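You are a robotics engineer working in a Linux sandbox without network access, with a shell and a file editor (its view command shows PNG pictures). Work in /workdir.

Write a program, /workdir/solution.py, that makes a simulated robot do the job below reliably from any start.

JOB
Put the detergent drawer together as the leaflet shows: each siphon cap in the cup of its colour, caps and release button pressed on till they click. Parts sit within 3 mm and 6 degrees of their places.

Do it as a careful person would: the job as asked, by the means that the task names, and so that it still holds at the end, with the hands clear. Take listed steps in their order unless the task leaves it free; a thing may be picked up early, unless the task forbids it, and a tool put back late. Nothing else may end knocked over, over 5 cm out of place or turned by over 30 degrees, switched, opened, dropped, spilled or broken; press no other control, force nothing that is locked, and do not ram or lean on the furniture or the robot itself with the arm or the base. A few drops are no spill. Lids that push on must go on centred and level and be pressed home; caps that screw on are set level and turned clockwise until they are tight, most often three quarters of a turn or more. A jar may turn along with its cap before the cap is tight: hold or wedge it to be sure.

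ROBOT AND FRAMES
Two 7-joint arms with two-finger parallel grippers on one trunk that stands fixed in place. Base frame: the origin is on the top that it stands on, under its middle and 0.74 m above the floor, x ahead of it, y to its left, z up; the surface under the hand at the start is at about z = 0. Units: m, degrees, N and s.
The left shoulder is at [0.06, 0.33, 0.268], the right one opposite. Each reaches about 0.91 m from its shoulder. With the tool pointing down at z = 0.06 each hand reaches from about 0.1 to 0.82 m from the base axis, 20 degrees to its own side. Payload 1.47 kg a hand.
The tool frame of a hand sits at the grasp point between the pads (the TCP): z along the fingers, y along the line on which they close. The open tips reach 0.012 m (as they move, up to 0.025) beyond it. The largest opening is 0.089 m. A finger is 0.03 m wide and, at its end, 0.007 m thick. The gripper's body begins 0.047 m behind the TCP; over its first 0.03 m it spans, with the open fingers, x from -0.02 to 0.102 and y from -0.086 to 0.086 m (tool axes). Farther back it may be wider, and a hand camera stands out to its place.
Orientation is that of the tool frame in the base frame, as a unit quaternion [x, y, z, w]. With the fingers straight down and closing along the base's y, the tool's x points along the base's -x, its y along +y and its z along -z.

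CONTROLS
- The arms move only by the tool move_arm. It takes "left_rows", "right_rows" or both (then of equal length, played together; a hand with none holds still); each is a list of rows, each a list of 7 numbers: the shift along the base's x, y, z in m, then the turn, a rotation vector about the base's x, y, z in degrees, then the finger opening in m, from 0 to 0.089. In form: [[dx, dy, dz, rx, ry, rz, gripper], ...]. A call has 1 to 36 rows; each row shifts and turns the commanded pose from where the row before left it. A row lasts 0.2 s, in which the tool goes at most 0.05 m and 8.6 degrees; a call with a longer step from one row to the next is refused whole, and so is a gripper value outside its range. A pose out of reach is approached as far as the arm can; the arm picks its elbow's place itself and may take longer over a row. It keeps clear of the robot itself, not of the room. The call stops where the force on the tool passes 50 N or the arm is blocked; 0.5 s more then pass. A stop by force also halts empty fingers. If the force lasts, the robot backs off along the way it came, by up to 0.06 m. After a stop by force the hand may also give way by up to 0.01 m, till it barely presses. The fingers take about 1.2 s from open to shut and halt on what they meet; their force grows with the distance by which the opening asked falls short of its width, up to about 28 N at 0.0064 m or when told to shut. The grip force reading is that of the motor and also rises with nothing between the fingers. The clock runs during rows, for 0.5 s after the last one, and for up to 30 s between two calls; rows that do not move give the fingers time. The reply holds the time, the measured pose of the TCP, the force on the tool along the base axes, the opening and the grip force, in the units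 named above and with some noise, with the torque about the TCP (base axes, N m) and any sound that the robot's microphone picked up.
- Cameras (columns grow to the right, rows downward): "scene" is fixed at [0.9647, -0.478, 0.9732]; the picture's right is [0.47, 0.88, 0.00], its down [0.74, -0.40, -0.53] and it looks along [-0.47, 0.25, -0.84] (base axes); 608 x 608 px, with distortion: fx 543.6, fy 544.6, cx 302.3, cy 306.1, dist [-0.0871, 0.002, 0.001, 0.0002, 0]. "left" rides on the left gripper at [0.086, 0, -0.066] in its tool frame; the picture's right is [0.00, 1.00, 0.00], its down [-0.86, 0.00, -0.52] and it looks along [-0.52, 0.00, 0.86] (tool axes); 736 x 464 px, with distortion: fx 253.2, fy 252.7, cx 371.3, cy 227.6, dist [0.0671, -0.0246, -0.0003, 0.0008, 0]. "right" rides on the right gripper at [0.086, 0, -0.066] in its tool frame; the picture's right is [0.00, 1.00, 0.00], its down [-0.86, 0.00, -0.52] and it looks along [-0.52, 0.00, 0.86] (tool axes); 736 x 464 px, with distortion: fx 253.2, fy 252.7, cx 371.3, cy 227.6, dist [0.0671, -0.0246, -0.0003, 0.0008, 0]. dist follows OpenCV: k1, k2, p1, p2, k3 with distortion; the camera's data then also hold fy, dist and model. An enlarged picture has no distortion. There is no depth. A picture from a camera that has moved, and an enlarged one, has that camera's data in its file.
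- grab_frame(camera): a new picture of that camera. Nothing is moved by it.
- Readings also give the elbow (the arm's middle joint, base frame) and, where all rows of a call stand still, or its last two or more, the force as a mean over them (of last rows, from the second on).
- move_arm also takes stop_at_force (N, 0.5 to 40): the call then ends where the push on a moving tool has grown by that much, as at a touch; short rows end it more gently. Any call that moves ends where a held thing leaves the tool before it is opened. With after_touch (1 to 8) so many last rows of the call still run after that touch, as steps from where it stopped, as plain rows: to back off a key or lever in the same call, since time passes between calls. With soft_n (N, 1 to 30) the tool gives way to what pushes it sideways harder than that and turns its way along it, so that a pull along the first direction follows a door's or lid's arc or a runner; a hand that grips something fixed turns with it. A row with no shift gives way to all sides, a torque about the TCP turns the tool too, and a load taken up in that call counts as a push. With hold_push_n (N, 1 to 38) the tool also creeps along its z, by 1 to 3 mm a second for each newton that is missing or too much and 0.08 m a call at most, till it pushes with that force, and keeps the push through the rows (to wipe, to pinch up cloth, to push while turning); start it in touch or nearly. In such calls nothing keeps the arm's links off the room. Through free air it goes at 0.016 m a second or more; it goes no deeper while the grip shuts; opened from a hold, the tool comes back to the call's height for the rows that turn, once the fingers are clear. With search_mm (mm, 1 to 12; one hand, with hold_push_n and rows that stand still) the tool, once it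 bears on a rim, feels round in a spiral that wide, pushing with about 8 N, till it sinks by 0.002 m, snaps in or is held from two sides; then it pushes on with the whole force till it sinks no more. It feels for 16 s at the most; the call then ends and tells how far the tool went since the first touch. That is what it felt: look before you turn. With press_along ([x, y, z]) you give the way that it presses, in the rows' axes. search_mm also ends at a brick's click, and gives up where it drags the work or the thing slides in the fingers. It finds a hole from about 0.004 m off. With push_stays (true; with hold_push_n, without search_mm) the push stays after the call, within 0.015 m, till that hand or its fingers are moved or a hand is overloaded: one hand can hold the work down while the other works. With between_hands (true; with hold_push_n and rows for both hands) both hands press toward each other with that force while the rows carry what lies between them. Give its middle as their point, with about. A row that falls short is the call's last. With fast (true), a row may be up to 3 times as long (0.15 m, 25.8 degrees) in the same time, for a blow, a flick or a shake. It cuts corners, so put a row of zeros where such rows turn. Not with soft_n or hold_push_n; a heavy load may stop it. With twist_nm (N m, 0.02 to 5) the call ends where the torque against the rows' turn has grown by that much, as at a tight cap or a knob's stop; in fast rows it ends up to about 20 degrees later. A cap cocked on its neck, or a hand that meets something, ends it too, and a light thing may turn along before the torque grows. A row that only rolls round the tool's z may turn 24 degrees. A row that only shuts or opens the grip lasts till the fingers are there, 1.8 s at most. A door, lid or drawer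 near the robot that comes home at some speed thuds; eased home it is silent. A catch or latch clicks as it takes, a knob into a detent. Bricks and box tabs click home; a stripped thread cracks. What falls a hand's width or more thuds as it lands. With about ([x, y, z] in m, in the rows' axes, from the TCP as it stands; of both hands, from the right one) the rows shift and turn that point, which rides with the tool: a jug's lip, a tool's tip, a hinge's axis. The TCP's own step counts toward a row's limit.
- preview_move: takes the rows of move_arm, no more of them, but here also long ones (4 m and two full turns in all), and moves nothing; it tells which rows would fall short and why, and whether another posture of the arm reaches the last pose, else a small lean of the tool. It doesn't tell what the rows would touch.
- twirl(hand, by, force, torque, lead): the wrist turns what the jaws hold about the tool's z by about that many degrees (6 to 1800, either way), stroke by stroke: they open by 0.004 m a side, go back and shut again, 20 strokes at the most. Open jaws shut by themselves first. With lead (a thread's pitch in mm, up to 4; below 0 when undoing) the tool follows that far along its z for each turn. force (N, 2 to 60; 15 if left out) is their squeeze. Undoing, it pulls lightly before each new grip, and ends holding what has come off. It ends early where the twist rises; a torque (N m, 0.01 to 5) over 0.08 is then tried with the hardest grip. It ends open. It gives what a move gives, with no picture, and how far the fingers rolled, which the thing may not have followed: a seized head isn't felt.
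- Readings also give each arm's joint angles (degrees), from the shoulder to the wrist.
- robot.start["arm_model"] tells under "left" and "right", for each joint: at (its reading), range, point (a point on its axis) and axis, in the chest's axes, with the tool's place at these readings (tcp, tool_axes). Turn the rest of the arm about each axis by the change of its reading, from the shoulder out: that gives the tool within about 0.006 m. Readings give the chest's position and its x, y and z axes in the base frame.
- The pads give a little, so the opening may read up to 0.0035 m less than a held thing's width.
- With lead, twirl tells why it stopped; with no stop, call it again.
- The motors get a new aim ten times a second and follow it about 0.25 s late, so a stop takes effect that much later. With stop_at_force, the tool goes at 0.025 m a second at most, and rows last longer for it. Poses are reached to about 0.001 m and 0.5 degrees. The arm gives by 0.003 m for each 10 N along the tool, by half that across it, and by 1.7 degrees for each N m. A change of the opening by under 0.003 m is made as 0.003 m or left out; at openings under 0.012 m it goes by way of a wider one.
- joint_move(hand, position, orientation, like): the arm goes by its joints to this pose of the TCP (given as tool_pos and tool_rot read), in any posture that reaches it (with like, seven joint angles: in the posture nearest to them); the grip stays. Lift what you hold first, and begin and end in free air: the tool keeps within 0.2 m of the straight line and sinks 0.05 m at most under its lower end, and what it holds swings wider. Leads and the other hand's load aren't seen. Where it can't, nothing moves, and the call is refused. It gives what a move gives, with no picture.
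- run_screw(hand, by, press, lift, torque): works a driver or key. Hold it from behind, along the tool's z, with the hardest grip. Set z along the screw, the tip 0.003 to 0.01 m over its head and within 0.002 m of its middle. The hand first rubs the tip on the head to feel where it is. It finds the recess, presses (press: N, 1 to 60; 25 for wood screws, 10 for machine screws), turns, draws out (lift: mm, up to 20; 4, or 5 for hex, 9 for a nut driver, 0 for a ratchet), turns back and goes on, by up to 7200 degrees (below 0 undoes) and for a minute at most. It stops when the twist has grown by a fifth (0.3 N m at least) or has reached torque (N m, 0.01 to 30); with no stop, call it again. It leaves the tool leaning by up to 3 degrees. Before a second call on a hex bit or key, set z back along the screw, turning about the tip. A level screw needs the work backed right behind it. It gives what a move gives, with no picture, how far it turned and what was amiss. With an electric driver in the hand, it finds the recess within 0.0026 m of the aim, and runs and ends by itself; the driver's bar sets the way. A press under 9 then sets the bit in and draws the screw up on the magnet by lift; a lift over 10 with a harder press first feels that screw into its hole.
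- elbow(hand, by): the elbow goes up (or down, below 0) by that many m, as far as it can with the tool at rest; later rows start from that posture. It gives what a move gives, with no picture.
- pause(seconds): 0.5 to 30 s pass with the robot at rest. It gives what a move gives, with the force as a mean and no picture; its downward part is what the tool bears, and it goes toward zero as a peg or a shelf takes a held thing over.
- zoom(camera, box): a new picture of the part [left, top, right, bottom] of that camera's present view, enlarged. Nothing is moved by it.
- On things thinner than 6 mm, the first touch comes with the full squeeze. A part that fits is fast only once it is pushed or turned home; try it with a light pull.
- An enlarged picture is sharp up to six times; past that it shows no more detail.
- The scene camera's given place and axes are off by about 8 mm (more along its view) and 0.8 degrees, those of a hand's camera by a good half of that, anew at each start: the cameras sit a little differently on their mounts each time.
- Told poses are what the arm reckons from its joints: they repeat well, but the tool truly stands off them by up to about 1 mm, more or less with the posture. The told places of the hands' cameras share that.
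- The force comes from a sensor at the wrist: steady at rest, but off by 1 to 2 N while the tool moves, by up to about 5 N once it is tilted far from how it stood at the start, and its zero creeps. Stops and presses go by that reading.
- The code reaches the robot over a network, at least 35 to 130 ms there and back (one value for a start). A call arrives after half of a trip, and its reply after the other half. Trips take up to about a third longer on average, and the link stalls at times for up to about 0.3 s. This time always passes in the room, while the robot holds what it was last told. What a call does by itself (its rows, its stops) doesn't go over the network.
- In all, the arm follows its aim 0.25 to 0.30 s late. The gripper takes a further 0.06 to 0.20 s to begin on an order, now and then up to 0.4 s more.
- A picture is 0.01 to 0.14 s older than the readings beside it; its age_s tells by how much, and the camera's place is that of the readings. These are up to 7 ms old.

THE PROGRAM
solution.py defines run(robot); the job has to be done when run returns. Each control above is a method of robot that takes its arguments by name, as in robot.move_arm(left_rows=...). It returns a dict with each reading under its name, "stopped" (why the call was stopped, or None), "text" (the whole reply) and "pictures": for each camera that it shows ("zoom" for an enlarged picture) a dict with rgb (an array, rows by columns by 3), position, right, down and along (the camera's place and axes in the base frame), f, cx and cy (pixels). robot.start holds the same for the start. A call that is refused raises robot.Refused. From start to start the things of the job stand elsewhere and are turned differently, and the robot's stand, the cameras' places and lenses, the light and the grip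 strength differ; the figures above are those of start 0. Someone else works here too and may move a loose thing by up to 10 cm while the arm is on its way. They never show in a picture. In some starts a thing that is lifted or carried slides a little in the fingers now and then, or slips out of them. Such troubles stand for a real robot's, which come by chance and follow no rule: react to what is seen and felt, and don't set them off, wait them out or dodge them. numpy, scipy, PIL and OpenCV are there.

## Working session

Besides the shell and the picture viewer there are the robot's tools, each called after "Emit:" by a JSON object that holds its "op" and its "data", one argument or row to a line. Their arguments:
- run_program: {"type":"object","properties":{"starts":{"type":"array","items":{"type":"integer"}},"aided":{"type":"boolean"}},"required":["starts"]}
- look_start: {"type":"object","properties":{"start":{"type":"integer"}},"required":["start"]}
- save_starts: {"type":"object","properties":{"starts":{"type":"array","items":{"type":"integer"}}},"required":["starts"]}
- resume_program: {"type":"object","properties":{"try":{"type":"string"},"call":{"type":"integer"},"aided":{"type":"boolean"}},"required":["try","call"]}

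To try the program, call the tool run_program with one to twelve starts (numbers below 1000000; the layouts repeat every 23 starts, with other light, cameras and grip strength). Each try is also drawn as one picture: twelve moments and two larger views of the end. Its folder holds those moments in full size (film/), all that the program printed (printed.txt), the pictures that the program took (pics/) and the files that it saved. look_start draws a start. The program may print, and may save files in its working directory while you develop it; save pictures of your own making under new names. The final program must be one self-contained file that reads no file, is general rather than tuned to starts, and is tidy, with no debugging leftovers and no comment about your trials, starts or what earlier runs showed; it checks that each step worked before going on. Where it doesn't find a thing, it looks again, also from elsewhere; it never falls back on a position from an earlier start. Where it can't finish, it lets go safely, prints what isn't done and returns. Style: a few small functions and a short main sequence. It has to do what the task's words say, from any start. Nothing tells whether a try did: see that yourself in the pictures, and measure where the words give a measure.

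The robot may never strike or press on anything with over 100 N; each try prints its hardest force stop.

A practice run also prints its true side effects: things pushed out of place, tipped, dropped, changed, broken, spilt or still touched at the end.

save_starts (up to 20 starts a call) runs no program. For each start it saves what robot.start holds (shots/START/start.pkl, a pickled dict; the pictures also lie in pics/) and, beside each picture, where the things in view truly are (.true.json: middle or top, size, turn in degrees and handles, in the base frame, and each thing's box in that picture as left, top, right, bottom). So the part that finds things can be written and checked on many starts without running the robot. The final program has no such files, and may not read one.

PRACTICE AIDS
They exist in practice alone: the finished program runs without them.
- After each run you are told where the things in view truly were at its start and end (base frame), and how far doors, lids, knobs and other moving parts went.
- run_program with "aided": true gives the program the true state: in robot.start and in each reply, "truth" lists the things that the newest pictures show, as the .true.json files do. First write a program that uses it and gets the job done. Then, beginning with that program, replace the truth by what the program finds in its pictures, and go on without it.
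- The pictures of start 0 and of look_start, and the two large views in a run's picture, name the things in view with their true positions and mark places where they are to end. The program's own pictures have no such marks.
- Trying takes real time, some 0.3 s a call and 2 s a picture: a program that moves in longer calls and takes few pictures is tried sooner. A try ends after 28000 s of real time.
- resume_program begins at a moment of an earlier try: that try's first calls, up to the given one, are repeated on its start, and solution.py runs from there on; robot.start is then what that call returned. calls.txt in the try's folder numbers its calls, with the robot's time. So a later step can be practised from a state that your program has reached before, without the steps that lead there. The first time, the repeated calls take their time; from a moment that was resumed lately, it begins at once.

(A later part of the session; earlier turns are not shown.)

```bash
cd /workdir && cat src/b_robot.py
```

```text
# ---------------------------------------------------------------- the robot's shape

JOINT_OFFSETS = np.array([[0, 0, 0], [0, 0, 0], [0, 0, 293], [52.5, 0, 0], [-77.5, 0, 342.5], [0, 0, 0], [-76, 0, 97]])
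JOINT_LOW = np.array([-172, -113, -172, 0, -172, -92, -172])
JOINT_HIGH = np.array([172, 115, 172, 177, 172, 175, 172])
SEEDS = [[swing, -10, -swing, 60, 0, 70, 0] for swing in (0, -35, 35, -70, 70)] + \
        [[s * swing, -30, -s * swing, 140, s * (190 - swing), -65, 0] for swing in (45, 75) for s in (-1, 1)]
FLANGE = pose(150 * Z, 180 * Z)
CAMERA = pose([86.3, 0, -65.9], -31.13 * Y) @ pose(turn=90 * Z)
DOWN = pose(turn=180 * Y)
HEADROOM = 90
# The right arm stretched upward, from its shoulder: link, radius and the points along the link's middle.
LINKS = [(0, 63, [(0, 0, -300)]), (0, 47, [(0, 0, -268), (0, 0, -120)]), (1, 47, [(0, 0, -100), (0, -15, 0)]),
         (2, 45, [(0, 20, 0), (0, 70, 0), (0, 70, 105), (0, 0, 110), (0, 0, 190)]), (3, 45, [(0, 0, 190), (52, 15, 293)]),
         (4, 43, [(52, 0, 293), (52, -60, 293), (-15, -45, 370), (-25, 0, 390), (-25, 0, 480)]),
         (5, 38, [(-25, 0, 480), (-25, -65, 570), (-25, -65, 635)]),
         (6, 40, [(-25, -40, 635), (-25, 0, 635), (-101, 0, 635), (-101, 0, 720)]), (6, 38, [(-55, 0, 660)])]
MAST = [(50, [(0, 0, 0), (0, 0, 40)]), (30, [(-85, 0, 80), (60, 0, 85)]), (26, [(0, 0, 90), (-230, 0, 900)])]
HAND = as_boxes([(-20, 30, -52, 52, -155, -47), (-38, 38, -38, 38, -190, -135), (-57, -20, -20, 20, -120, -82),
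                 (30, 92, -15, 15, -112, -66), (92, 109, -15, 15, -100, -82)])


def beads(radius, path):
    """Balls along a path, as rows of (x, y, z, radius)."""
    path = np.array(path, float)
    points = [np.linspace(a, b, int(norm(b - a) // 45) + 1, endpoint=False) for a, b in zip(path, path[1:])]
    return [[*point, radius] for point in np.vstack([*points, path[-1]])]


MAST_BALLS = np.array([ball for radius, path in MAST for ball in beads(radius, path)])


def fingertip(opening):
    """How far the fingers reach beyond the tool's point."""
    return np.sqrt(55 ** 2 - (opening / 2 - 8.5) ** 2) - 29.7


def hand_boxes(least, most):
    """The room that the hand takes up, in the tool's frame, while it opens from least to most."""
    near, far = least / 2, most / 2
    tip = fingertip(np.clip(17, least, most))
    finger = [(16, near + .6, far + 7, tip - 42, tip), (8, near + 1, far + 14, tip - 42, tip - 8),
              (13, near + 1, far + 24, tip - 60, tip - 34), (13, near + 10, far + 38, tip - 75, tip - 48),
              (13, near + 20, far + 50, tip - 85, tip - 58)]
    return np.vstack([as_boxes([(-x, x, s * a, s * b, low, high) for x, a, b, low, high in finger for s in (-1, 1)]), HAND])


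class Skeleton:
    """The kinematics of one arm; all methods take many postures at once."""

    def __init__(self, side):
        mirror = -1 if side == 'left' else 1
        self.base = np.array([60, -330 * mirror, 0])
        self.signs = np.array([mirror, 1, mirror, 1, mirror, 1, mirror])
        rows = np.array([[link, *ball] for link, radius, path in LINKS for ball in beads(radius, path)])
        self.link, self.radii = rows[:, 0].astype(int), rows[:, 4]
        self.middles = (rows[:, 1:4] - np.cumsum([0 * Z, *JOINT_OFFSETS], 0)[self.link]) * [1, mirror, 1]

    def frames(self, q):
        """The frames of the shoulder, the seven links and the tool."""
        q = np.radians(np.atleast_2d(q)) * self.signs
        cos, sin = np.cos(q)[..., None], np.sin(q)[..., None]
        F = np.empty((len(q), 9, 4, 4))
        F[:, 0] = np.eye(4)
        F[:, 0, :3, 3] = self.base + 268 * Z
        for k in range(7):
            A, B = F[:, k], F[:, k + 1]
            i, j = (2, 0) if k % 2 else (0, 1)
            B[:] = A
            B[:, :3, 3] += A[:, :3, :3] @ JOINT_OFFSETS[k]
            B[..., i], B[..., j] = A[..., i] * cos[:, k] + A[..., j] * sin[:, k], A[..., j] * cos[:, k] - A[..., i] * sin[:, k]
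        F[:, 8] = F[:, 7] @ FLANGE
        return F

    def balls(self, F):
        return carry(F[:, self.link], self.middles[:, None])[:, :, 0]

    def solve(self, T, q, rounds):
        """Postures near q for the tool poses T, and whether they get there within the joints' ranges."""
        for _ in range(rounds):
            F = self.frames(q)
            axes = np.stack([F[:, k + 1, :3, 2 - k % 2] for k in range(7)], 1) * self.signs[:, None]
            J = np.concatenate([np.cross(axes, F[:, 8:, :3, 3] - F[:, 1:8, :3, 3]), 300 * axes], 2)
            shift, turn = difference(F[:, 8], T)
            error = np.c_[shift, 300 * np.radians(turn)]
            step = np.degrees(J @ np.linalg.solve(J.swapaxes(1, 2) @ J + 100 * np.eye(6), error[..., None]))[..., 0]
            q = q + step / np.maximum(1, abs(step).max(1, keepdims=True) / 30)
            q[:, :6] = np.clip(q[:, :6], JOINT_LOW[:6], JOINT_HIGH[:6])
        return q, norm(error) < 3

    def postures(self, T, now):
        """Several postures, with the elbow swung and the wrist turned over, for each tool pose."""
        out = T[:, :3, 3] - self.base
        bearing = np.degrees(np.arctan2(out[:, 1], out[:, 0])) * self.signs[0]
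        q = np.array([now, *SEEDS]) + np.zeros((len(T), 1, 1))
        q[:, 1:, 0] += bearing[:, None]
        q, T = q.reshape(-1, 7), np.repeat(T, q.shape[1], 0)
        R = self.frames(q)[:, 8, :3, :3].swapaxes(1, 2) @ T[:, :3, :3]
        q[:, 6] += np.degrees(np.arctan2(R[:, 1, 0] - R[:, 0, 1], R[:, 0, 0] + R[:, 1, 1])) * self.signs[6]
        q, reached = self.solve(T, q, 14)
        q[:, 6] = (q[:, 6] + 180) % 360 - 180
        return q, reached


class Arm(Skeleton):
    """One arm of the robot. T is its tool's pose; load is the part in its fingers, and grip that part's pose there."""

    def __init__(self, robot, side):
        super().__init__(side)
        self.robot, self.side = robot, side
        self.bias, self.mount, self.cast = np.zeros(3), np.eye(4), np.zeros(2)
        self.opening, self.load, self.grip, self.held = 89, None, None, 0
        self.other, self.room, self.barred = None, [], []
        lens = robot.start['pictures'][side]
        self.lens = lens['f'], np.array([lens['cx'], lens['cy']]), np.array(lens['rgb'].shape[1::-1])
        self.read(robot.start)

    def read(self, reply):
        self.told = 1000 * np.array(reply[f'{self.side}_tool_pos'])
        self.T = pose(self.told + self.bias, np.degrees(Rotation.from_quat(reply[f'{self.side}_tool_rot']).as_rotvec()))
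        self.q = np.array(reply[f'{self.side}_joint angles'])
        self.width = 1000 * reply[f'{self.side}_gripper_width']
        text = reply.get('text', '')
        self.stopped = reply.get('stopped') or ('out of reach' if 'out of reach' in text else None)
        self.clicked = 'click' in text or 'snap' in text
        if self.load:
            self.load.T = self.T @ self.grip
            if self.width < self.held / 2:
                self.load.known, self.load.astray, self.load = False, True, None
                raise Setback('it has slipped out of the fingers')

    def rows(self, shift, turn, count):
        return {f'{self.side}_rows': [[*map(float, shift / count / 1000), *map(float, turn / count), float(self.opening) / 1000]] * count}

    def move(self, target, speed=150, **options):
        """Moves the tool straight to a pose, at a speed in mm a second. Tells whether it went without a stop."""
        shift, turn = difference(self.T, target)
        count = int(max(norm(shift) / speed * 5, norm(turn) / 7)) + 1
        calls = (count + 35) // 36
        for _ in range(calls):
            self.read(self.robot.move_arm(**self.rows(shift / calls, turn / calls, -(-count // calls)), **options))
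            if self.stopped:
                break
        return not self.stopped

    def can_dip(self, target):
        """Whether the robot itself agrees to a straight move to a pose and back."""
        shift, turn = difference(self.T, target)
        (key, there), = self.rows(shift, turn, 10).items()
        return 'fall short' not in self.robot.preview_move(**{key: there + self.rows(-shift, -turn, 10)[key]})['text']

    def wiggle(self, size, push):
        """Bears down lightly while the tool circles sideways and rocks about the vertical."""
        phase = np.arange(13) * np.pi / 3
        swell = size * np.minimum(1, 3 * np.sin(phase / 4))
        path = swell[:, None] * np.c_[np.cos(phase), np.sin(phase), np.zeros((13, 3)), .5 * np.sin(1.5 * phase)]
        rows = [[*step[:3] / 1000, *step[3:], self.opening / 1000] for step in np.diff(path, axis=0)]
        self.read(self.robot.move_arm(**{f'{self.side}_rows': np.array(rows).tolist()}, hold_push_n=push, press_along=[0, 0, -1]))

    def open_to(self, opening):
        self.opening = min(89, opening)
        self.move(self.T)

    def boxes(self):
        """The room that the hand and its load take up."""
        hand = hand_boxes(self.width, self.width)
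        return np.vstack([hand, bounds(carry(self.grip, corners(self.load.outer)))]) if self.load else hand

    def solids(self, margin):
        """The arm as convex solids, to be left out of pictures."""
        ball = 1.2 * unit(np.vstack([CORNERS, np.eye(3), -np.eye(3)]))
        hand = hand_boxes(self.width, self.width) + [0 * Z, [margin] * 3]
        return [middle + (radius + 6) * ball for *middle, radius in [*self.own_balls(), *MAST_BALLS]] + \
               [carry(self.T, corners(box[None])) for box in hand]

    def own_balls(self):
        return np.c_[self.balls(self.frames(self.q))[0], self.radii]

    def fixed_balls(self):
        """The mast, and the other arm with a berth round its moving links."""
        hand = np.c_[carry(self.other.T, np.array([[0, 0, -30], [40, 0, -100]])), [120, 105]]
        return np.vstack([MAST_BALLS, self.other.own_balls() + np.outer(self.link > 1, [0, 0, 0, 28]), hand])

    def gaps(self, q, boxes):
        """By how much the arm and the hand's boxes keep more than their safe distances: from the robot, then from the room."""
        F, fixed = self.frames(q), self.fixed_balls()
        tool, balls, radii, link = F[:, 8], self.balls(F), self.radii, self.link
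        moving = balls[:, link > 1], radii[link > 1]

        def between(these, their_radii, those, those_radii):
            squares = (these ** 2).sum(-1)[..., None] + (those ** 2).sum(-1)[..., None, :] - 2 * these @ those.swapaxes(-1, -2)
            return (np.sqrt(abs(squares)) - their_radii[:, None] - those_radii).min((1, 2))

        near_hand = np.concatenate([balls[:, link < 4], np.broadcast_to(fixed[:, :3], (len(F), len(fixed), 3))], 1)
        gaps = [between(*moving, fixed[:, :3], fixed[:, 3]) - 22,
                between(balls[:, link > 4], radii[link > 4], balls[:, link < 3], radii[link < 3]) - 8,
                ball_gap(carry(inv(tool), near_hand), np.r_[radii[link < 4], fixed[:, 3]], boxes) - 16,
                (moving[0][..., 2] - moving[1]).min(1) - 70]
        for T, solid in self.room:
            gaps += [ball_gap(carry(inv(T), moving[0]), moving[1], solid) - 20, box_gap(boxes, inv(T) @ tool, solid) - 6]
        return np.array(gaps)

    def clearance(self, q, boxes):
        return self.gaps(q, boxes).min(0)

    def reach(self, T, boxes, rise=0):
        """For each tool pose the best posture, at least rise above it, from which the tool can come straight down; and its cost."""
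        rise = np.maximum(rise, HEADROOM - lowest(T, boxes))
        tops, reached = self.postures(raised(T, rise), self.q)
        each = len(tops) // len(T)
        way = abs(tops - self.q)
        cost = np.where(reached, way.max(1) / 250 + (way[:, 4] / 130) ** 2 + (tops[:, 2] / 120) ** 2 + 6 * (tops[:, 5] < 0), np.inf)
        cost += self.barred_cost(tops)
        q = tops.copy()
        for share in (1, .66, .33, 0) if rise.any() else (1,):
            live = np.flatnonzero(np.isfinite(cost))
            if len(live):
                q[live], reached = self.solve(raised(T, rise * share)[live // each], q[live], 1 if share == 1 else 3)
                slack = np.minimum(q[live] - JOINT_LOW, JOINT_HIGH - q[live]).min(1)
                slack = np.minimum(slack, abs(q[live, 5]) - 10)
                gap = self.clearance(q[live], boxes)
                strain = .4 * np.exp(-abs(slack) / 6) + .5 * np.exp(-abs(gap) / 15) + (abs(q - tops)[live].max(1) / 70) ** 2
                cost[live] += np.where(reached & (slack > 2) & (gap > 0), strain, np.inf)
        best = cost.reshape(-1, each).argmin(1) + each * np.arange(len(T))
        return tops[best], cost[best]

    def shortfall(self, starts, ends, steps):
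        """By how much each straight way through the joints comes too near to something, or too low or high."""
        boxes = self.boxes()
        shares = np.linspace(0, 1, steps + 1)[1:, None, None]
        q = (starts + shares * (ends - starts)).reshape(-1, 7)
        height = lowest(self.frames(q)[:, 8], boxes)
        first, last = self.gaps(np.vstack([self.q, ends[-1]]), boxes).T
        least = np.minimum(first, last.clip(0, 18 * (np.arange(len(last)) > 3))) - 2
        gaps = [*self.gaps(q, boxes) - least[:, None], height - HEADROOM + 15, 600 - height]
        return -np.min(gaps, 0).reshape(steps, -1).min(0, initial=0)

    def route(self, goal):
        """Postures that lead to the goal round all obstacles, or none."""
        def legs(rows):
            vias = np.clip(rows.reshape(-1, 2, 7), JOINT_LOW + 5, JOINT_HIGH - 5)
            ways = np.concatenate([np.tile(self.q, (len(vias), 1, 1)), vias, np.tile(goal, (len(vias), 1, 1))], 1)
            return ways[:, :-1].reshape(-1, 7), ways[:, 1:].reshape(-1, 7)

        def score(rows, stage):
            starts, ends = legs(rows)
            return -(norm(ends - starts) + 10 * self.shortfall(starts, ends, 4 + 2 * stage)).reshape(-1, 3).sum(1)

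        if not self.shortfall(self.q, goal[None], 40)[0]:
            return [goal]
        for spread in (10, 20, 30, 45):
            first = np.linspace(self.q, goal, 4)[1:3].ravel() + chance.normal(size=(200, 14)) * spread * chance.uniform(.2, 1.5, (200, 1))
            starts, ends = legs(anneal(score, first, [np.eye(14) * spread * k for k in (.7, .5, .35, .25, .15)], 80))
            if self.shortfall(starts, ends, 30).max() < 3:
                skips = self.shortfall(starts[:2], ends[1:], 40)
                return list(np.delete(ends, skips.argmin(), 0) if skips.min() == 0 else ends)
        return []

    def stride(self, goal):
        """Goes some way straight through the joints toward a posture. Tells whether it is there, and whether the robot balked at it.

        Strides are kept short for the joints that twist the arm, as the robot may take another posture after a long one.
        """
        longest, balked = 1 / np.ceil(abs(goal - self.q)[[2, 4, 5]].max() / 50 + .01), False
        for share in longest / 2 ** np.arange(4):
            way = np.linspace(self.q, self.q + share * (goal - self.q), 9)
            tools = self.frames(way)[:, 8]
            places = tools[:, :3, 3]
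            if norm(places - np.linspace(places[0], places[-1], 9)).max() < 130 and places[:, 2].min() > places[[0, -1], 2].min() - 30:
                try:
                    self.read(self.robot.joint_move(hand=self.side, position=((places[-1] - self.bias) / 1000).tolist(), like=way[-1].tolist(),
                                                    orientation=Rotation.from_matrix(tools[-1, :3, :3]).as_quat().tolist()))
                    break
                except self.robot.Refused:
                    balked |= share == 1
        else:
            self.move(tools[-1])
        if self.stopped:
            raise Setback(self.stopped)
        strayed = abs(self.q - way[-1]).max() > 25
        return share == 1 and not (strayed and self.clearance(self.q, self.boxes())[0] < 0), balked or strayed

    def follow(self, goal):
        """Goes straight through the joints to a posture. Tells whether it got there."""
        balks = 0
        for _ in range(12):
            there, balked = (True, False) if abs(goal - self.q).max() < 1.5 else self.stride(goal)
            balks += balked
            if there or balks > 2 or self.shortfall(self.q, goal[None], 20)[0] > 7:
                break
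        return there

    def bar(self, posture):
        """Shuns a posture from now on."""
        self.barred.append(self.balls(self.frames(posture)))

    def barred_cost(self, q):
        return sum(6 * (norm(self.balls(self.frames(q)) - balls).max(1) < 80) for balls in self.barred)

    def rise(self):
        """Lifts the hand and its load over all loose things: straight up, or else slanting away from the arm's foot."""
        for slant in (0, 15, 30, 50):
            height = HEADROOM - lowest(self.T, self.boxes())
            away = slant * unit((self.T[:3, 3] - self.base) * [1, 1, 0])
            if height < 4 or self.move(pose(away) @ raised(self.T, height), 70):
                return
            if self.stopped != 'out of reach':
                break
        raise Setback(self.stopped)

    def spread_fingers(self):
        """Opens the empty fingers out of the camera's way, if they have the room."""
        if not self.load and self.width < 80 and self.clearance(self.q, hand_boxes(89, 89))[0] > -3:
            self.open_to(89)

    def withdraw(self):
        self.rise()
        self.spread_fingers()

    def travel(self, goal):
        """Goes to a posture. One to which there is no way is shunned from then on."""
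        self.rise()
        for _ in range(2):
            way = self.route(goal)
            if way and all(self.follow(posture) for posture in way):
                return time.sleep(.3)
        self.bar(goal)
        raise NoWay('no way there')

    def travel_to_best(self, postures, cost):
        """Goes to the cheapest of the postures to which there is a way."""
        for _ in range(3 if np.isfinite(cost.min()) else 0):
            with contextlib.suppress(NoWay):
                return self.travel(postures[cost.argmin()])
            cost = cost + self.barred_cost(postures)
        raise NoWay('no way there')
```

```bash
cd /workdir && cat src/e_plan.py
```

```text
# ---------------------------------------------------------------- planning

PLAY = 8
Grasp = namedtuple('Grasp', 'tool width cost')
Stand = namedtuple('Stand', 'first last down_cost up_cost')


def grasps_of(part):
    """The ways to hold a part: the tool's poses in the part's frame, the widths, and costs for a poor hold."""
    found = []
    for axis, box, extra in part.handles:
        middle, half = as_boxes([box])[0]
        width, face = 2 * half[axis], np.where(np.arange(3) == axis, 0, half)
        patch = np.unique(np.array(list(itertools.product(np.linspace(-.93, .93, 14), repeat=3))) * face, axis=0)
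        upright = pose(turn=[-90 * Z, 0 * Z, 90 * X][axis]) @ spins(180)[:, None] @ spins(15, Y)
        turns, depth, aside = (np.array(column) for column in zip(*itertools.product(
            upright.reshape(-1, 4, 4), range(3, 19, 2), range(-12, 13, 6))))
        tip = fingertip(width)
        tools = turns @ pose(np.c_[aside, 0 * depth, depth - tip - abs(turns[:, :3, 2]) @ face])
        local = carry(inv(tools), patch)
        area = ((abs(local[..., 0]) < 15.5) & (abs(local[..., 2] - tip + 19) < 18.5)).mean(1) * 4 * face[face > 0].prod()
        tools = pose(middle) @ tools
        free = box_gap(hand_boxes(width, min(89, width + PLAY)), tools, part.boxes) > .25
        cost = extra + 12 / np.sqrt(area + .1) + 90 / depth ** 2 + abs(aside) / 40 + norm((middle - part.middle)[:2]) / 50
        found += [Grasp(tools[k], width, cost[k]) for k in np.flatnonzero(free & (area > 9))]
    return Grasp(*map(np.array, zip(*found)))


class Planner:
    """Weighs the ways to bring one part to its seat. All costs are infinite for what cannot be done."""

    def __init__(self, bench, part):
        self.bench, self.part, self.grasps = bench, part, grasps_of(part)
        self.twins = part.twins[::15] if len(part.twins) > 2 else part.twins
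        self.arm, self.regrasp, self.daring, self.roomy = bench.arm, 3, False, False
        self.onward = self.direct = self.stand_cost = self.next_stand = None
        self.stands, self.used = [self.stand(np.array([rest]), 0) for rest in part.stands], []

    def stand(self, poses, risk):
        """A way to put the part down, given by its poses from being let go till it lies still."""
        every = np.arange(len(self.grasps.cost))
        down, up = (self.by_width(self.lean_cost, T @ self.grasps.tool, every) for T in poses[[0, -1]])
        for T in poses[1:4]:
            live = np.flatnonzero(np.isfinite(down))
            down[live] += self.by_width(self.touch_cost, inv(T) @ poses[0] @ self.grasps.tool[live], live)
        return Stand(*pose(-self.part.centre(poses[-1]) * [1, 1, 0]) @ poses[[0, -1]], down + risk, up)

    def dare(self):
        """From now on the part may also be balanced on an edge, or toppled."""
        self.stands += [self.stand(poses, 4 if (poses[0] == poses[-1]).all() else 8) for poses in self.part.falls()]
        self.daring = True

    def lean_cost(self, tools, boxes):
        """The cost of the tool's lean, on a bare table."""
        lean = np.degrees(np.arccos(np.clip(-tools[:, 2, 2], -1, 1)))
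        height = lowest(tools, boxes)
        cost = (lean / 45) ** 2 + lean / 60 + (9 * tools[:, 2, 1]) ** 2 + 4 * (height < .6)
        return np.where((lean < 52) & (height > -1.2), cost, np.inf)

    def crowd_cost(self, tools, boxes):
        """The cost of coming near the other things."""
        gap = np.full(len(tools), 50.)
        for other in self.bench.others(self.part):
            local = inv(other.T) @ tools
            near = np.flatnonzero(box_gap(boxes, local, other.outer) < 12) if norm(local[:, :3, 3]).min() < 350 else []
            if len(near):
                gap[near] = np.minimum(gap[near], box_gap(boxes, local[near], other.boxes))
        return np.where(gap > .8, 1 / np.maximum(gap, .8), np.inf)

    def touch_cost(self, local, boxes):
        """Infinite for the tool poses in the part's frame at which the hand meets the part."""
        return np.where(box_gap(boxes, local, self.part.boxes) > 0, 0, np.inf)

    def overhang_cost(self, tools, which):
        """Infinite for the grasps where the part itself is in the way of the hand coming straight down."""
        into_part = self.grasps.tool[which] @ inv(tools)
        return sum(self.by_width(self.touch_cost, into_part @ raised(tools, height), which) for height in (9, 20, 35))

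    def place_cost(self, tools, boxes):
        cost = self.lean_cost(tools, boxes)
        live = np.isfinite(cost)
        if live.any():
            cost[live] += self.crowd_cost(tools[live], boxes)
        return cost

    def by_width(self, cost_of, tools, which):
        """A cost for the tool poses of the grasps numbered in which, each with the hand opened for that grasp."""
        cost, widths = np.empty(len(tools)), self.grasps.width[which]
        for width in np.unique(widths):
            cost[widths == width] = cost_of(tools[widths == width], hand_boxes(width, min(89, width + PLAY)))
        return cost

    def reach(self, tools, boxes, under=45):
        return self.bench.arm.reach(tools, boxes, HEADROOM + under - tools[:, 2, 3].clip(max=HEADROOM + under - 1))

    def reach_cost(self, tools, boxes):
        """The cost of the arm's posture; nearly equal poses are worked out only once."""
        keys = np.round(tools[:, :3].reshape(len(tools), -1) / ([.1, .1, .1, 25] * 3))
        _, first, back = np.unique(keys, axis=0, return_index=True, return_inverse=True)
        return self.reach(tools[first], boxes)[1][back.ravel()]

    def release_heights(self, tools, boxes):
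        """For tool poses that seat the part: how high over them the fingers have room to let go, and the cost."""
        heights = np.arange(0, self.part.drop + 1, 3)
        cost = np.array([self.place_cost(raised(tools, height), boxes) + height / 8 for height in heights])
        return heights[cost.argmin(0)], cost.min(0) + 2 * self.lean_cost(raised(tools, 50), boxes)

    def pairs(self, T, cost):
        """The tool poses of the grasps with a finite cost, for all twins of the part's pose T; and the grasps' numbers."""
        which = np.flatnonzero(np.isfinite(cost))
        return (T @ self.twins[:, None] @ self.grasps.tool[which]).reshape(-1, 4, 4), np.tile(which, len(self.twins))

    def seating_cost(self):
        """What it costs to seat the part directly with each grasp."""
        grasps, part = self.grasps, self.part
        steep = -grasps.tool[:, 2, 2] > (.99 if part.stands[0][2, 2] > .99 else .7)
        tools, which = self.pairs(part.home(), np.where(steep, 0, np.inf))
        cost = self.by_width(lambda *args: self.release_heights(*args)[1], tools, which)
        live = np.isfinite(cost)
        if live.any():
            cost[live] += self.by_width(self.reach_cost, raised(tools[live], -3), which[live])
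        direct = np.full(len(grasps.cost), np.inf)
        np.minimum.at(direct, which, cost)
        return direct

    def look_ahead(self):
        """Works out what it costs to seat the part from each grasp on, directly or by way of set-downs."""
        if self.bench.arm is self.arm:
            self.direct = self.seating_cost()
        _, _, down, up = map(np.array, zip(*self.stands))
        self.onward = self.direct
        for _ in range(4):
            self.stand_cost = (up + self.grasps.cost + self.onward).min(1)
            self.onward = np.minimum(self.direct, (down + self.stand_cost[:, None]).min(0) + self.regrasp)
        self.next_stand = (down + self.stand_cost[:, None]).argmin(0)

    def best_pick(self, T):
        """The best grasp on the part at pose T: its cost to the end, its number and the tool's pose.

        roomy then tells whether the hand would have room for any grasp, within reach or not.
        """
        tools, which = self.pairs(T, self.onward)
        cost = self.by_width(self.lean_cost, tools, which) + (self.grasps.cost + self.onward)[which]
        best, self.roomy = (np.inf, None, None), False
        order = np.argsort(cost)[:np.isfinite(cost).sum()]
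        for chunk in (order[k:k + 150] for k in range(0, len(order), 150)):
            if cost[chunk[0]] + 1 > best[0]:
                break
            total = cost[chunk] + self.by_width(self.crowd_cost, tools[chunk], which[chunk]) + self.overhang_cost(tools[chunk], which[chunk])
            chunk, total = chunk[np.isfinite(total)], total[np.isfinite(total)]
            if len(chunk):
                self.roomy = True
                total += self.by_width(self.reach_cost, tools[chunk], which[chunk])
                if total.min() < best[0]:
                    best = total.min(), which[chunk[total.argmin()]], tools[chunk[total.argmin()]]
        return best

    def held(self):
        """The number of the grasp that is most like the present hold."""
        arm = self.bench.arm
        shift, turn = difference(self.grasps.tool, inv(arm.grip))
        return (norm(shift) / 2 + norm(turn) + abs(self.grasps.width - arm.width)).argmin()

    def shun(self, number, cost):
        """Makes a grasp that has failed, and those turned like it, dearer."""
        turns = self.grasps.tool[:, :3, :3]
        self.grasps.cost[(turns * turns[number]).sum((1, 2)) > 2.99] += cost

    def best_seating(self):
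        """For the part as it is held: the posture over the seat and the height at which to let go, or None."""
        arm, part = self.bench.arm, self.part
        tools = part.home() @ self.twins @ inv(arm.grip)
        boxes = hand_boxes(arm.width, arm.width + PLAY)
        heights, cost = self.release_heights(tools, boxes)
        postures, reach_cost = arm.reach(raised(tools, heights), arm.boxes())
        best = (cost + reach_cost).argmin()
        return (postures[best], heights[best]) if np.isfinite(cost + reach_cost)[best] else None

    def best_press(self):
        """The pose of the shut hand that bears on the seated part from above, and the posture over it; or None."""
        part, boxes = self.part, hand_boxes(0, 0)
        tops = (part.boxes[:, 0] + part.boxes[:, 1] * np.array([Z, Z + .7 * Y, Z - .7 * Y])[:1 if part.clicks else 3, None]).reshape(-1, 3)
        local = (pose(tops + fingertip(0) * Z)[:, None] @ spins(30) @ DOWN).reshape(-1, 4, 4)
        tools = part.twin(part.home(), part.T) @ local
        cost = self.crowd_cost(tools, boxes) + norm(local[:, :2, 3] - part.middle[:2]) / 20 - local[:, 2, 3] / 20
        live = np.flatnonzero(np.isfinite(cost) & (box_gap(boxes, raised(local, 2), part.boxes) > 1.5))
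        postures, reach_cost = self.reach(tools[live], boxes) if len(live) else (None, [np.inf])
        best = (cost[live] + reach_cost).argmin() if len(live) else 0
        return (tools[live[best]], postures[best]) if np.isfinite(reach_cost[best]) else None

    def free_spots(self, shunned):
        """A few roomy places on the table that lie well within the arm's reach."""
        bench = self.bench
        spots = np.array(list(itertools.product(range(0, 800, 25), range(-800, 800, 25), [0])), float)
        spots = spots[bench.inside(spots) > self.part.radius + 100]
        solids = [(other.T, other.outer) for other in bench.others(self.part)] + bench.arm.room
        room = np.min([ball_gap(carry(inv(T), spots[:, None] + 15 * Z), 0, boxes) for T, boxes in solids], 0)
        room = np.minimum(room, norm(spots) - 100)
        score = np.minimum(room, self.part.radius + 80) - np.maximum(0, abs(norm(spots - bench.arm.base) - 400) - 80) / 2
        score -= norm(spots - self.part.centre()) / 25 + sum(50 * (norm(spots - spot) < 60) for spot in shunned)
        for _ in range(8):
            best = score.argmax()
            yield spots[best]
            score[norm(spots - spots[best]) < 60] = -np.inf

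    def best_set_down(self):
        """For the part as it is held: the posture over a place from which it can be taken well, and its first and last pose there."""
        arm, index = self.bench.arm, self.next_stand[self.held()]
        self.regrasp += 2
        self.look_ahead()
        best, good = (np.inf, None), min(self.stand_cost[index], 99) + 3
        for rank, spot in enumerate(self.free_spots([spot for spot, used in self.used if used == index])):
            firsts, lasts = (pose(spot) @ spins(30) @ T for T in self.stands[index][:2])
            tools = firsts @ inv(arm.grip)
            boxes = np.vstack([hand_boxes(arm.width, min(89, arm.width + PLAY)), arm.boxes()[-1:]])
            postures, cost = arm.reach(tools, boxes)
            cost += 5 * self.crowd_cost(tools, boxes + [0 * Z, [4, 4, 0]]) + rank / 5
            for k in np.argsort(cost)[:np.isfinite(cost).sum()]:
                total = cost[k] + min(self.best_pick(lasts[k])[0], 99)
                if total < best[0]:
                    best = total, postures[k], firsts[k], lasts[k]
                good += .15
                if best[0] < good:
                    break
            if best[0] < good:
                break
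        if best[1] is None:
            raise Setback('no place to put it down')
        self.used.append((self.part.centre(best[3]) * [1, 1, 0], index))
        return best[1:]
```

```bash
cd /workdir && cat src/tail.py; cat tmp/show.py; cat tmp/sub.py; ls runs | tail -20; df -h . | tail -1
```

```text
# ================================================================ DEV
import pickle, sys, os, traceback, re
np.set_printoptions(precision=1, suppress=True, linewidth=220)
_LOG = open('log.txt', 'w'); _S = dict(call=0, clock=0, pic=0, truth={}, views={}, fits=[], bench=None)
_T0 = time.time()
def log(*a): _print(f"[{_S['call']:4d} {_S['clock']:5.0f} {time.time() - _T0:4.0f}]", *a, file=_LOG, flush=True)
_print = print
def print(*a):
    log('PRINT', *a); _S['n'] = _S.get('n', 0) + 1
    if _S['n'] < 9 or 'not done' in str(a[0]): _print(f"[{_S['call']}]", *[str(x)[:70] for x in a])
_NAMES = {'detergent drawer':'drawer','drawer divider':'divider','liquid flap':'flap','softener cup':'blue cup','bleach cup':'green cup','cup cover':'cover','drawer front':'front','blue siphon cap':'blue cap','green siphon cap':'green cap','release button':'button','leaflet':'leaflet','slotted block':'block'}
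class _Proxy:
    def __init__(s, r): s.r, s.start, s.Refused = r, r.start, r.Refused
    def __getattr__(s, name):
        def call(**k):
            _S['call'] += 1
            try: out = getattr(s.r, name)(**k)
            except s.Refused as e:
                log(name, 'REFUSED', e, np.round(k.get('like', 0))); raise
            _S['clock'] = out.get('clock', _S['clock'])
            if name in ('zoom', 'grab_frame'):
                _S['pic'] += 1
                _S['truth'] = {}
                tr = out.get('truth') or []
                for t in (tr.get('things', []) if isinstance(tr, dict) else tr): _S['truth'][_NAMES.get(t['name'], t['name'])] = t
                log(' zoom', k['camera'], 'pic', _S['pic'], np.round(k['box']).astype(int))
            elif name == 'preview_move':
                if 'every row' not in out['text']: log(' preview', out['text'][-170:])
            else:
                h = k.get('hand') or ('left' if 'left_rows' in k else 'right')
                what = ''
                if name == 'move_arm':
                    rows = np.array(k[h + '_rows']); what = f"n{len(rows)} d{rows[:, :3].sum(0) * 1000} r{rows[:, 3:6].sum(0)} o{rows[-1, 6] * 1000:.1f} " + ' '.join(f'{a}={b}' for a, b in k.items() if 'rows' not in a)
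                else: what = f"dq{abs(np.array(out[h + '_joint angles']) - k['like']).max():.1f} q{np.round(out[h + '_joint angles']).astype(int)}" + (f" LIKE{np.round(k['like'])}" if abs(np.array(out[h + '_joint angles']) - k['like']).max() > 10 else '') if 'like' in k else str(k)
                extra = [l for l in out['text'].split('\n') if l.strip() and 'joints allow' not in l and not re.match(r'\s*(clock|left_|right_|chest)', l)]
                log(' ' + name, h[0], what, '-> p', np.array(out[h + '_tool_pos']) * 1000, 'F', np.array(out[h + '_wrist_force']), f"w{out[h + '_gripper_width'] * 1000:.1f} g{out[h + '_grip_force']}", ' / '.join(extra)[:330])
            return out
        return call
_vinit = View.__init__
def _v(s, picture, *a):
    _vinit(s, picture, *a); s.n = _S['pic']; s.call = _S['call']; s.truth = _S['truth']
View.__init__ = _v
_fit = fit
def _keep(view):
    if view.n not in _S['views']: _S['views'][view.n] = dict(T=view.T, told=view.told, f=view.focal, mid=view.middle, cast=view.cast, clear=np.packbits(view.clear), size=view.size, call=view.call, truth=view.truth)
def fit(views, thing, T, spread, others=(), axes=np.eye(3)):
    out = _fit(views, thing, T, spread, others, axes)
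    for view in views:
        _keep(view)
        _S['fits'].append(dict(pic=view.n, name=thing.name, T0=T, spread=spread, axes=axes, others={o.name: o.T for o in others}, own=thing.T, riders=[r.name for r in thing.riders], out=tuple(out), rec=_S.get('rec')))
    if not _S.get('rec'): _say('fit', view, thing, out, T)
    return out
_une = unearth
def unearth(views, part, spot, others):
    _S['rec'] = True; t0 = time.process_time(); [_keep(v) for v in views]
    dig = dict(pics=[v.n for v in views], name=part.name, spot=spot, others={o.name: o.T for o in others}, riders=[r.name for r in _S['drawer'].riders]); _S.setdefault('digs', []).append(dig)
    try: out = _une(views, part, spot, others)
    finally: _S['rec'] = False
    dig['out'] = tuple(out)
    _say(f'UNEARTH {[v.n for v in views]} cpu{time.process_time() - t0:.0f}', next((v for v in views if part.name in v.truth), views[0]), part, out)
    return out
_DROPS = eval(open('/workdir/tmp/drops.txt').read()) if os.path.exists('/workdir/tmp/drops.txt') else None
def _maybe_drop(arm, phase):
    if not _DROPS or not arm.load: return
    if 'plan' not in _S:
        rng = _S['rng'] = np.random.default_rng(int(os.getcwd().split('start')[-1]) + _DROPS['seed'])
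        _S['plan'] = {n: rng.choice(_DROPS['phases']) for n in _DROPS['parts'] if rng.random() < _DROPS['p']}; log('PLAN', _S['plan'])
    if _S['plan'].get(arm.load.name) not in phase: return
    what = _S['plan'].pop(arm.load.name); log('DROP', arm.load.name, what)
    if what in ('aside', 'way'): arm.move(pose(_S['rng'].normal(size=3) * [20, 20, 0] + 10 * Z) @ arm.T)
    load, arm.load = arm.load, None; keep = arm.opening; arm.open_to(arm.width + 8); arm.load = load; arm.open_to(keep)
    log('DROP did not fall')
def _mess(bench, part, up):
    pl = Planner(bench, part); pl.dare(); log('MESS', part.name, up)
    wanted = [k for k, s in enumerate(pl.stands) if (s.last @ part.twins)[:, 2, :3].dot(up).max() > .97]
    goal = np.array([pl.stands[k].down_cost for k in wanted]); pl.seating_cost = lambda: goal.min(0)
    for _ in range(5):
        try:
            if not (part.known or bench.arm.load): bench.find_stray(part) if part.astray else bench.find([part])
            if not bench.arm.load: pick_up(bench, pl)
            n = pl.held(); final = pl.direct[n] < pl.onward[n] + .5
            if final: pl.next_stand[n] = wanted[goal[:, n].argmin()]
            set_down(bench, pl)
            if final: break
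        except Setback as e: log('mess setback', e); recover(bench.arm)
    part.known, part.astray = False, True; log('MESSED')
_fp = fit_part
def fit_part(bench, part):
    if _DROPS and part.name in _DROPS.get('mess', {}):
        ups = _DROPS['mess'][part.name]; _mess(bench, part, np.array(ups[int(os.getcwd().split('start')[-1]) % len(ups)]))
    try: _fp(bench, part)
    except Setback as e:
        if not _DROPS: raise
        print('not done:', e); put_away(bench.arm)
_lu = line_up
def line_up(bench, part, height):
    _maybe_drop(bench.arm, ('over', 'aside')); out = _lu(bench, part, height); _maybe_drop(bench.arm, ('mouth',)); return out
_pu = pick_up
def pick_up(bench, planner):
    _pu(bench, planner); out = planner.held(); g = planner.grasps; log('  grasp w', g.width[out], 'cost', g.cost[out].round(1), 'onward', planner.onward[out].round(1), 'lean', np.degrees(np.arccos(min(1, -bench.arm.T[2, 2]))).round()); _maybe_drop(bench.arm, ('lift', 'way')); return out
def _say(tag, view, thing, out, T=None):
    t = view.truth.get(thing.name); s = ''
    if T is not None: d = difference(T, out.T); s += f' d{thing.centre(out.T) - thing.centre(T)} r{d[1]}'
    if t: s += f" ERR{thing.centre(out.T) - 1000 * np.array(t['centre'])} yaw{t['yaw']} tilt{t['tilt']}"
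    log(f'   {tag} {thing.name} q{out.quality:.2f} e{out.evidence:.0f} c{thing.centre(out.T)} yaw{np.degrees(np.arctan2(out.T[1, 0], out.T[0, 0])):.1f} z{np.round(out.T[:3, 2], 2).tolist()}' + s)
_rec = recognise
def recognise(views, thing, *a):
    _S['rec'] = True; view = views[-1]
    try: out = _rec(views, thing, *a)
    finally: _S['rec'] = False
    if out: _say('rec', view, thing, out[0]); log('      rivals', [(round(float(f.evidence)), round(float(thing.apart(f.T, out[0].T)))) for f in out[1:6] if np.isfinite(f.evidence)])
    else: log('   rec', thing.name, 'nothing')
    return out
def _wrap(owner, name):
    f = owner[name] if isinstance(owner, dict) else getattr(owner, name)
    def g(*a, **k):
        log(name.upper(), *[x.name if isinstance(x, Thing) else [t.name for t in x] if isinstance(x, list) and x and isinstance(x[0], Thing) else np.round(x, 1) for x in a if isinstance(x, (Thing, int, float)) or isinstance(x, np.ndarray) and x.size <= 3 or isinstance(x, list) and x and isinstance(x[0], Thing)])
        if name == 'fit_part':
            b = a[0]; _S['drawer'] = b.drawer; r = b.robot; ov = b.overview; b.robot = b.arm.robot = b.idle.robot = None; b.overview = []
            pickle.dump(dict(bench=_state(b), part=a[1].name), open(f"state_{_S['call']}.pkl", 'wb')); b.robot = b.arm.robot = b.idle.robot = r; b.overview = ov
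        out = f(*a, **k)
        if name == 'calibrate': log('  mount', *[np.round(v, 2).tolist() for v in difference(np.eye(4), a[0].arm.mount)], a[0].drawer.T[:3, 3])
        if name in ('look_at_seat', 'press', 'insert'): log('  ->', out, *([round(a[1].apart(a[1].T, a[1].home()), 1), carry(inv(a[1].home()), a[1].centre())[0] - a[1].middle] if name != 'press' else []))
        if name == 'fence': log('  ->', a[0].leaflet[:3, 3], np.degrees(np.arctan2(a[0].leaflet[1, 0], a[0].leaflet[0, 0])))
        return out
    owner.__setitem__(name, g) if isinstance(owner, dict) else setattr(owner, name, g)
def _state(b):
    simple = lambda o: {k: v for k, v in vars(o).items() if k in ('T', 'known', 'astray', 'bias', 'mount', 'cast', 'opening', 'room', 'lens', 'leaflet', 'table', 'spread', 'scene_box')}
    return dict(side=b.arm.side, bench=simple(b), arm=simple(b.arm), idle=simple(b.idle), things={t.name: (simple(t), [r.name for r in t.riders]) for t in b.things})
for _n in ('survey', 'park', 'calibrate', 'identify', 'look_round', 'look', 'face', 'fence', 'measure_leaflet', 'rummage'):
    if hasattr(Bench, _n): _wrap(Bench, _n)
for _n in ('approach', 'pick_up', 'set_down', 'line_up', 'insert', 'lower', 'press', 'look_at_seat', 'fit_part', 'recover', 'fetch'):
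    if _n in globals(): _wrap(globals(), _n)
_run = run
def run(robot):
    try:
        if os.path.exists('/workdir/tmp/resume.py'): exec(open('/workdir/tmp/resume.py').read(), globals()); _resume(_Proxy(robot))
        else: _run(_Proxy(robot))
    except Exception: log(traceback.format_exc()); _print(traceback.format_exc()[-600:])
    finally: pickle.dump(dict(views=_S['views'], fits=_S['fits'], digs=_S.get('digs', [])), open('fits.pkl', 'wb')); _print('clock', _S['clock'], 'calls', _S['call'], 'pics', _S['pic'], 'cpu', round(time.process_time()), 'wall', round(time.time() - _T0))
# show.py RUN pic[,pic...] : fits of these pictures, drawn over them
from common import *
def load(run):
    d=sorted(glob.glob(f'runs/{run}*'))[0];return d,pickle.load(open(d+'/fits.pkl','rb'))
def get_view(d,F,n):
    v=F['views'][n];files=sorted(glob.glob(d+'/pics/*_zoom.png'));rgb=cv2.imread(files[n-1])[...,::-1]
    T=v['told'];view=View(dict(position=T[:3,3]/1000,right=T[:3,0],down=T[:3,1],along=T[:3,2],f=v['f'],cx=v['mid'][0],cy=v['mid'][1],rgb=rgb),inv(T)@v['T'],v['cast'])
    view.clear=np.unpackbits(v['clear'])[:rgb.shape[0]*rgb.shape[1]].reshape(rgb.shape[:2])>0;view.raw=rgb;view.truth=v['truth'];return view
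def context(f,P):
    for n,T in f['others'].items(): P[n].T=T
    t=P[f['name']];t.T=f['own'];t.riders=[P[r] for r in f['riders']];return t,[P[n] for n in f['others']]
if __name__=='__main__':
    d,F=load(sys.argv[1]);P=allparts();ims=[]
    for n in map(int,sys.argv[2].split(',')):
        if n not in F['views']: ims.append(cv2.imread(sorted(glob.glob(d+'/pics/*_zoom.png'))[n-1])[...,::-1]);continue
        v=get_view(d,F,n);im=np.ascontiguousarray(v.raw.copy());best={}
        if len(sys.argv)>3: im[~v.clear]=im[~v.clear]//2+np.array([40,0,40],'u1')
        for f in F['fits']:
            if f['pic']==n and f['name'] in P and (f['name'] not in best or f['out'][2]>best[f['name']]['out'][2]): best[f['name']]=f
        for k,(name,f) in enumerate(best.items()):
            t,o=context(f,P);overlay(v,t,f['out'][0],im,[(255,0,255),(255,255,0),(0,255,255)][k%3],o);cv2.putText(im,f"{n} {name} {f['out'][1]:.2f}",(5,20+20*k),0,.6,(255,255,0),2)
        ims.append(im)
    ims=[cv2.resize(np.ascontiguousarray(i),(736,464)) for i in ims]+[np.zeros((464,736,3),'u1')]*(len(ims)%2 if len(ims)>1 else 0)
    cv2.imwrite('tmp/v.png',(np.vstack([np.hstack(ims[k:k+2]) for k in range(0,len(ims),2)]))[...,::-1])
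def sub(f,a,b):
    s=open(f).read(); assert s.count(a)==1,(f,a,s.count(a)); open(f,'w').write(s.replace(a,b))
def between(f,a,b,new):
    s=open(f).read(); i=s.index(a); j=s.index(b,i+1) if b else len(s); open(f,'w').write(s[:i]+new+s[j:])
A,B,C,D,E,F,TL=['/workdir/src/'+n+'.py' for n in('a_base','b_robot','c_vision','d_scene','e_plan','f_job','tail')]
026_start4
026_start5
026_start8
026_start9
027_start116
027_start118
027_start122
027_start125
027_start128
027_start129
027_start130
027_start131
027_start132
027_start133
027_start134
027_start135
028_start138
028_start139
028_start145
028_start155
/dev/vda        252G  5.3G   76G   7% /
```

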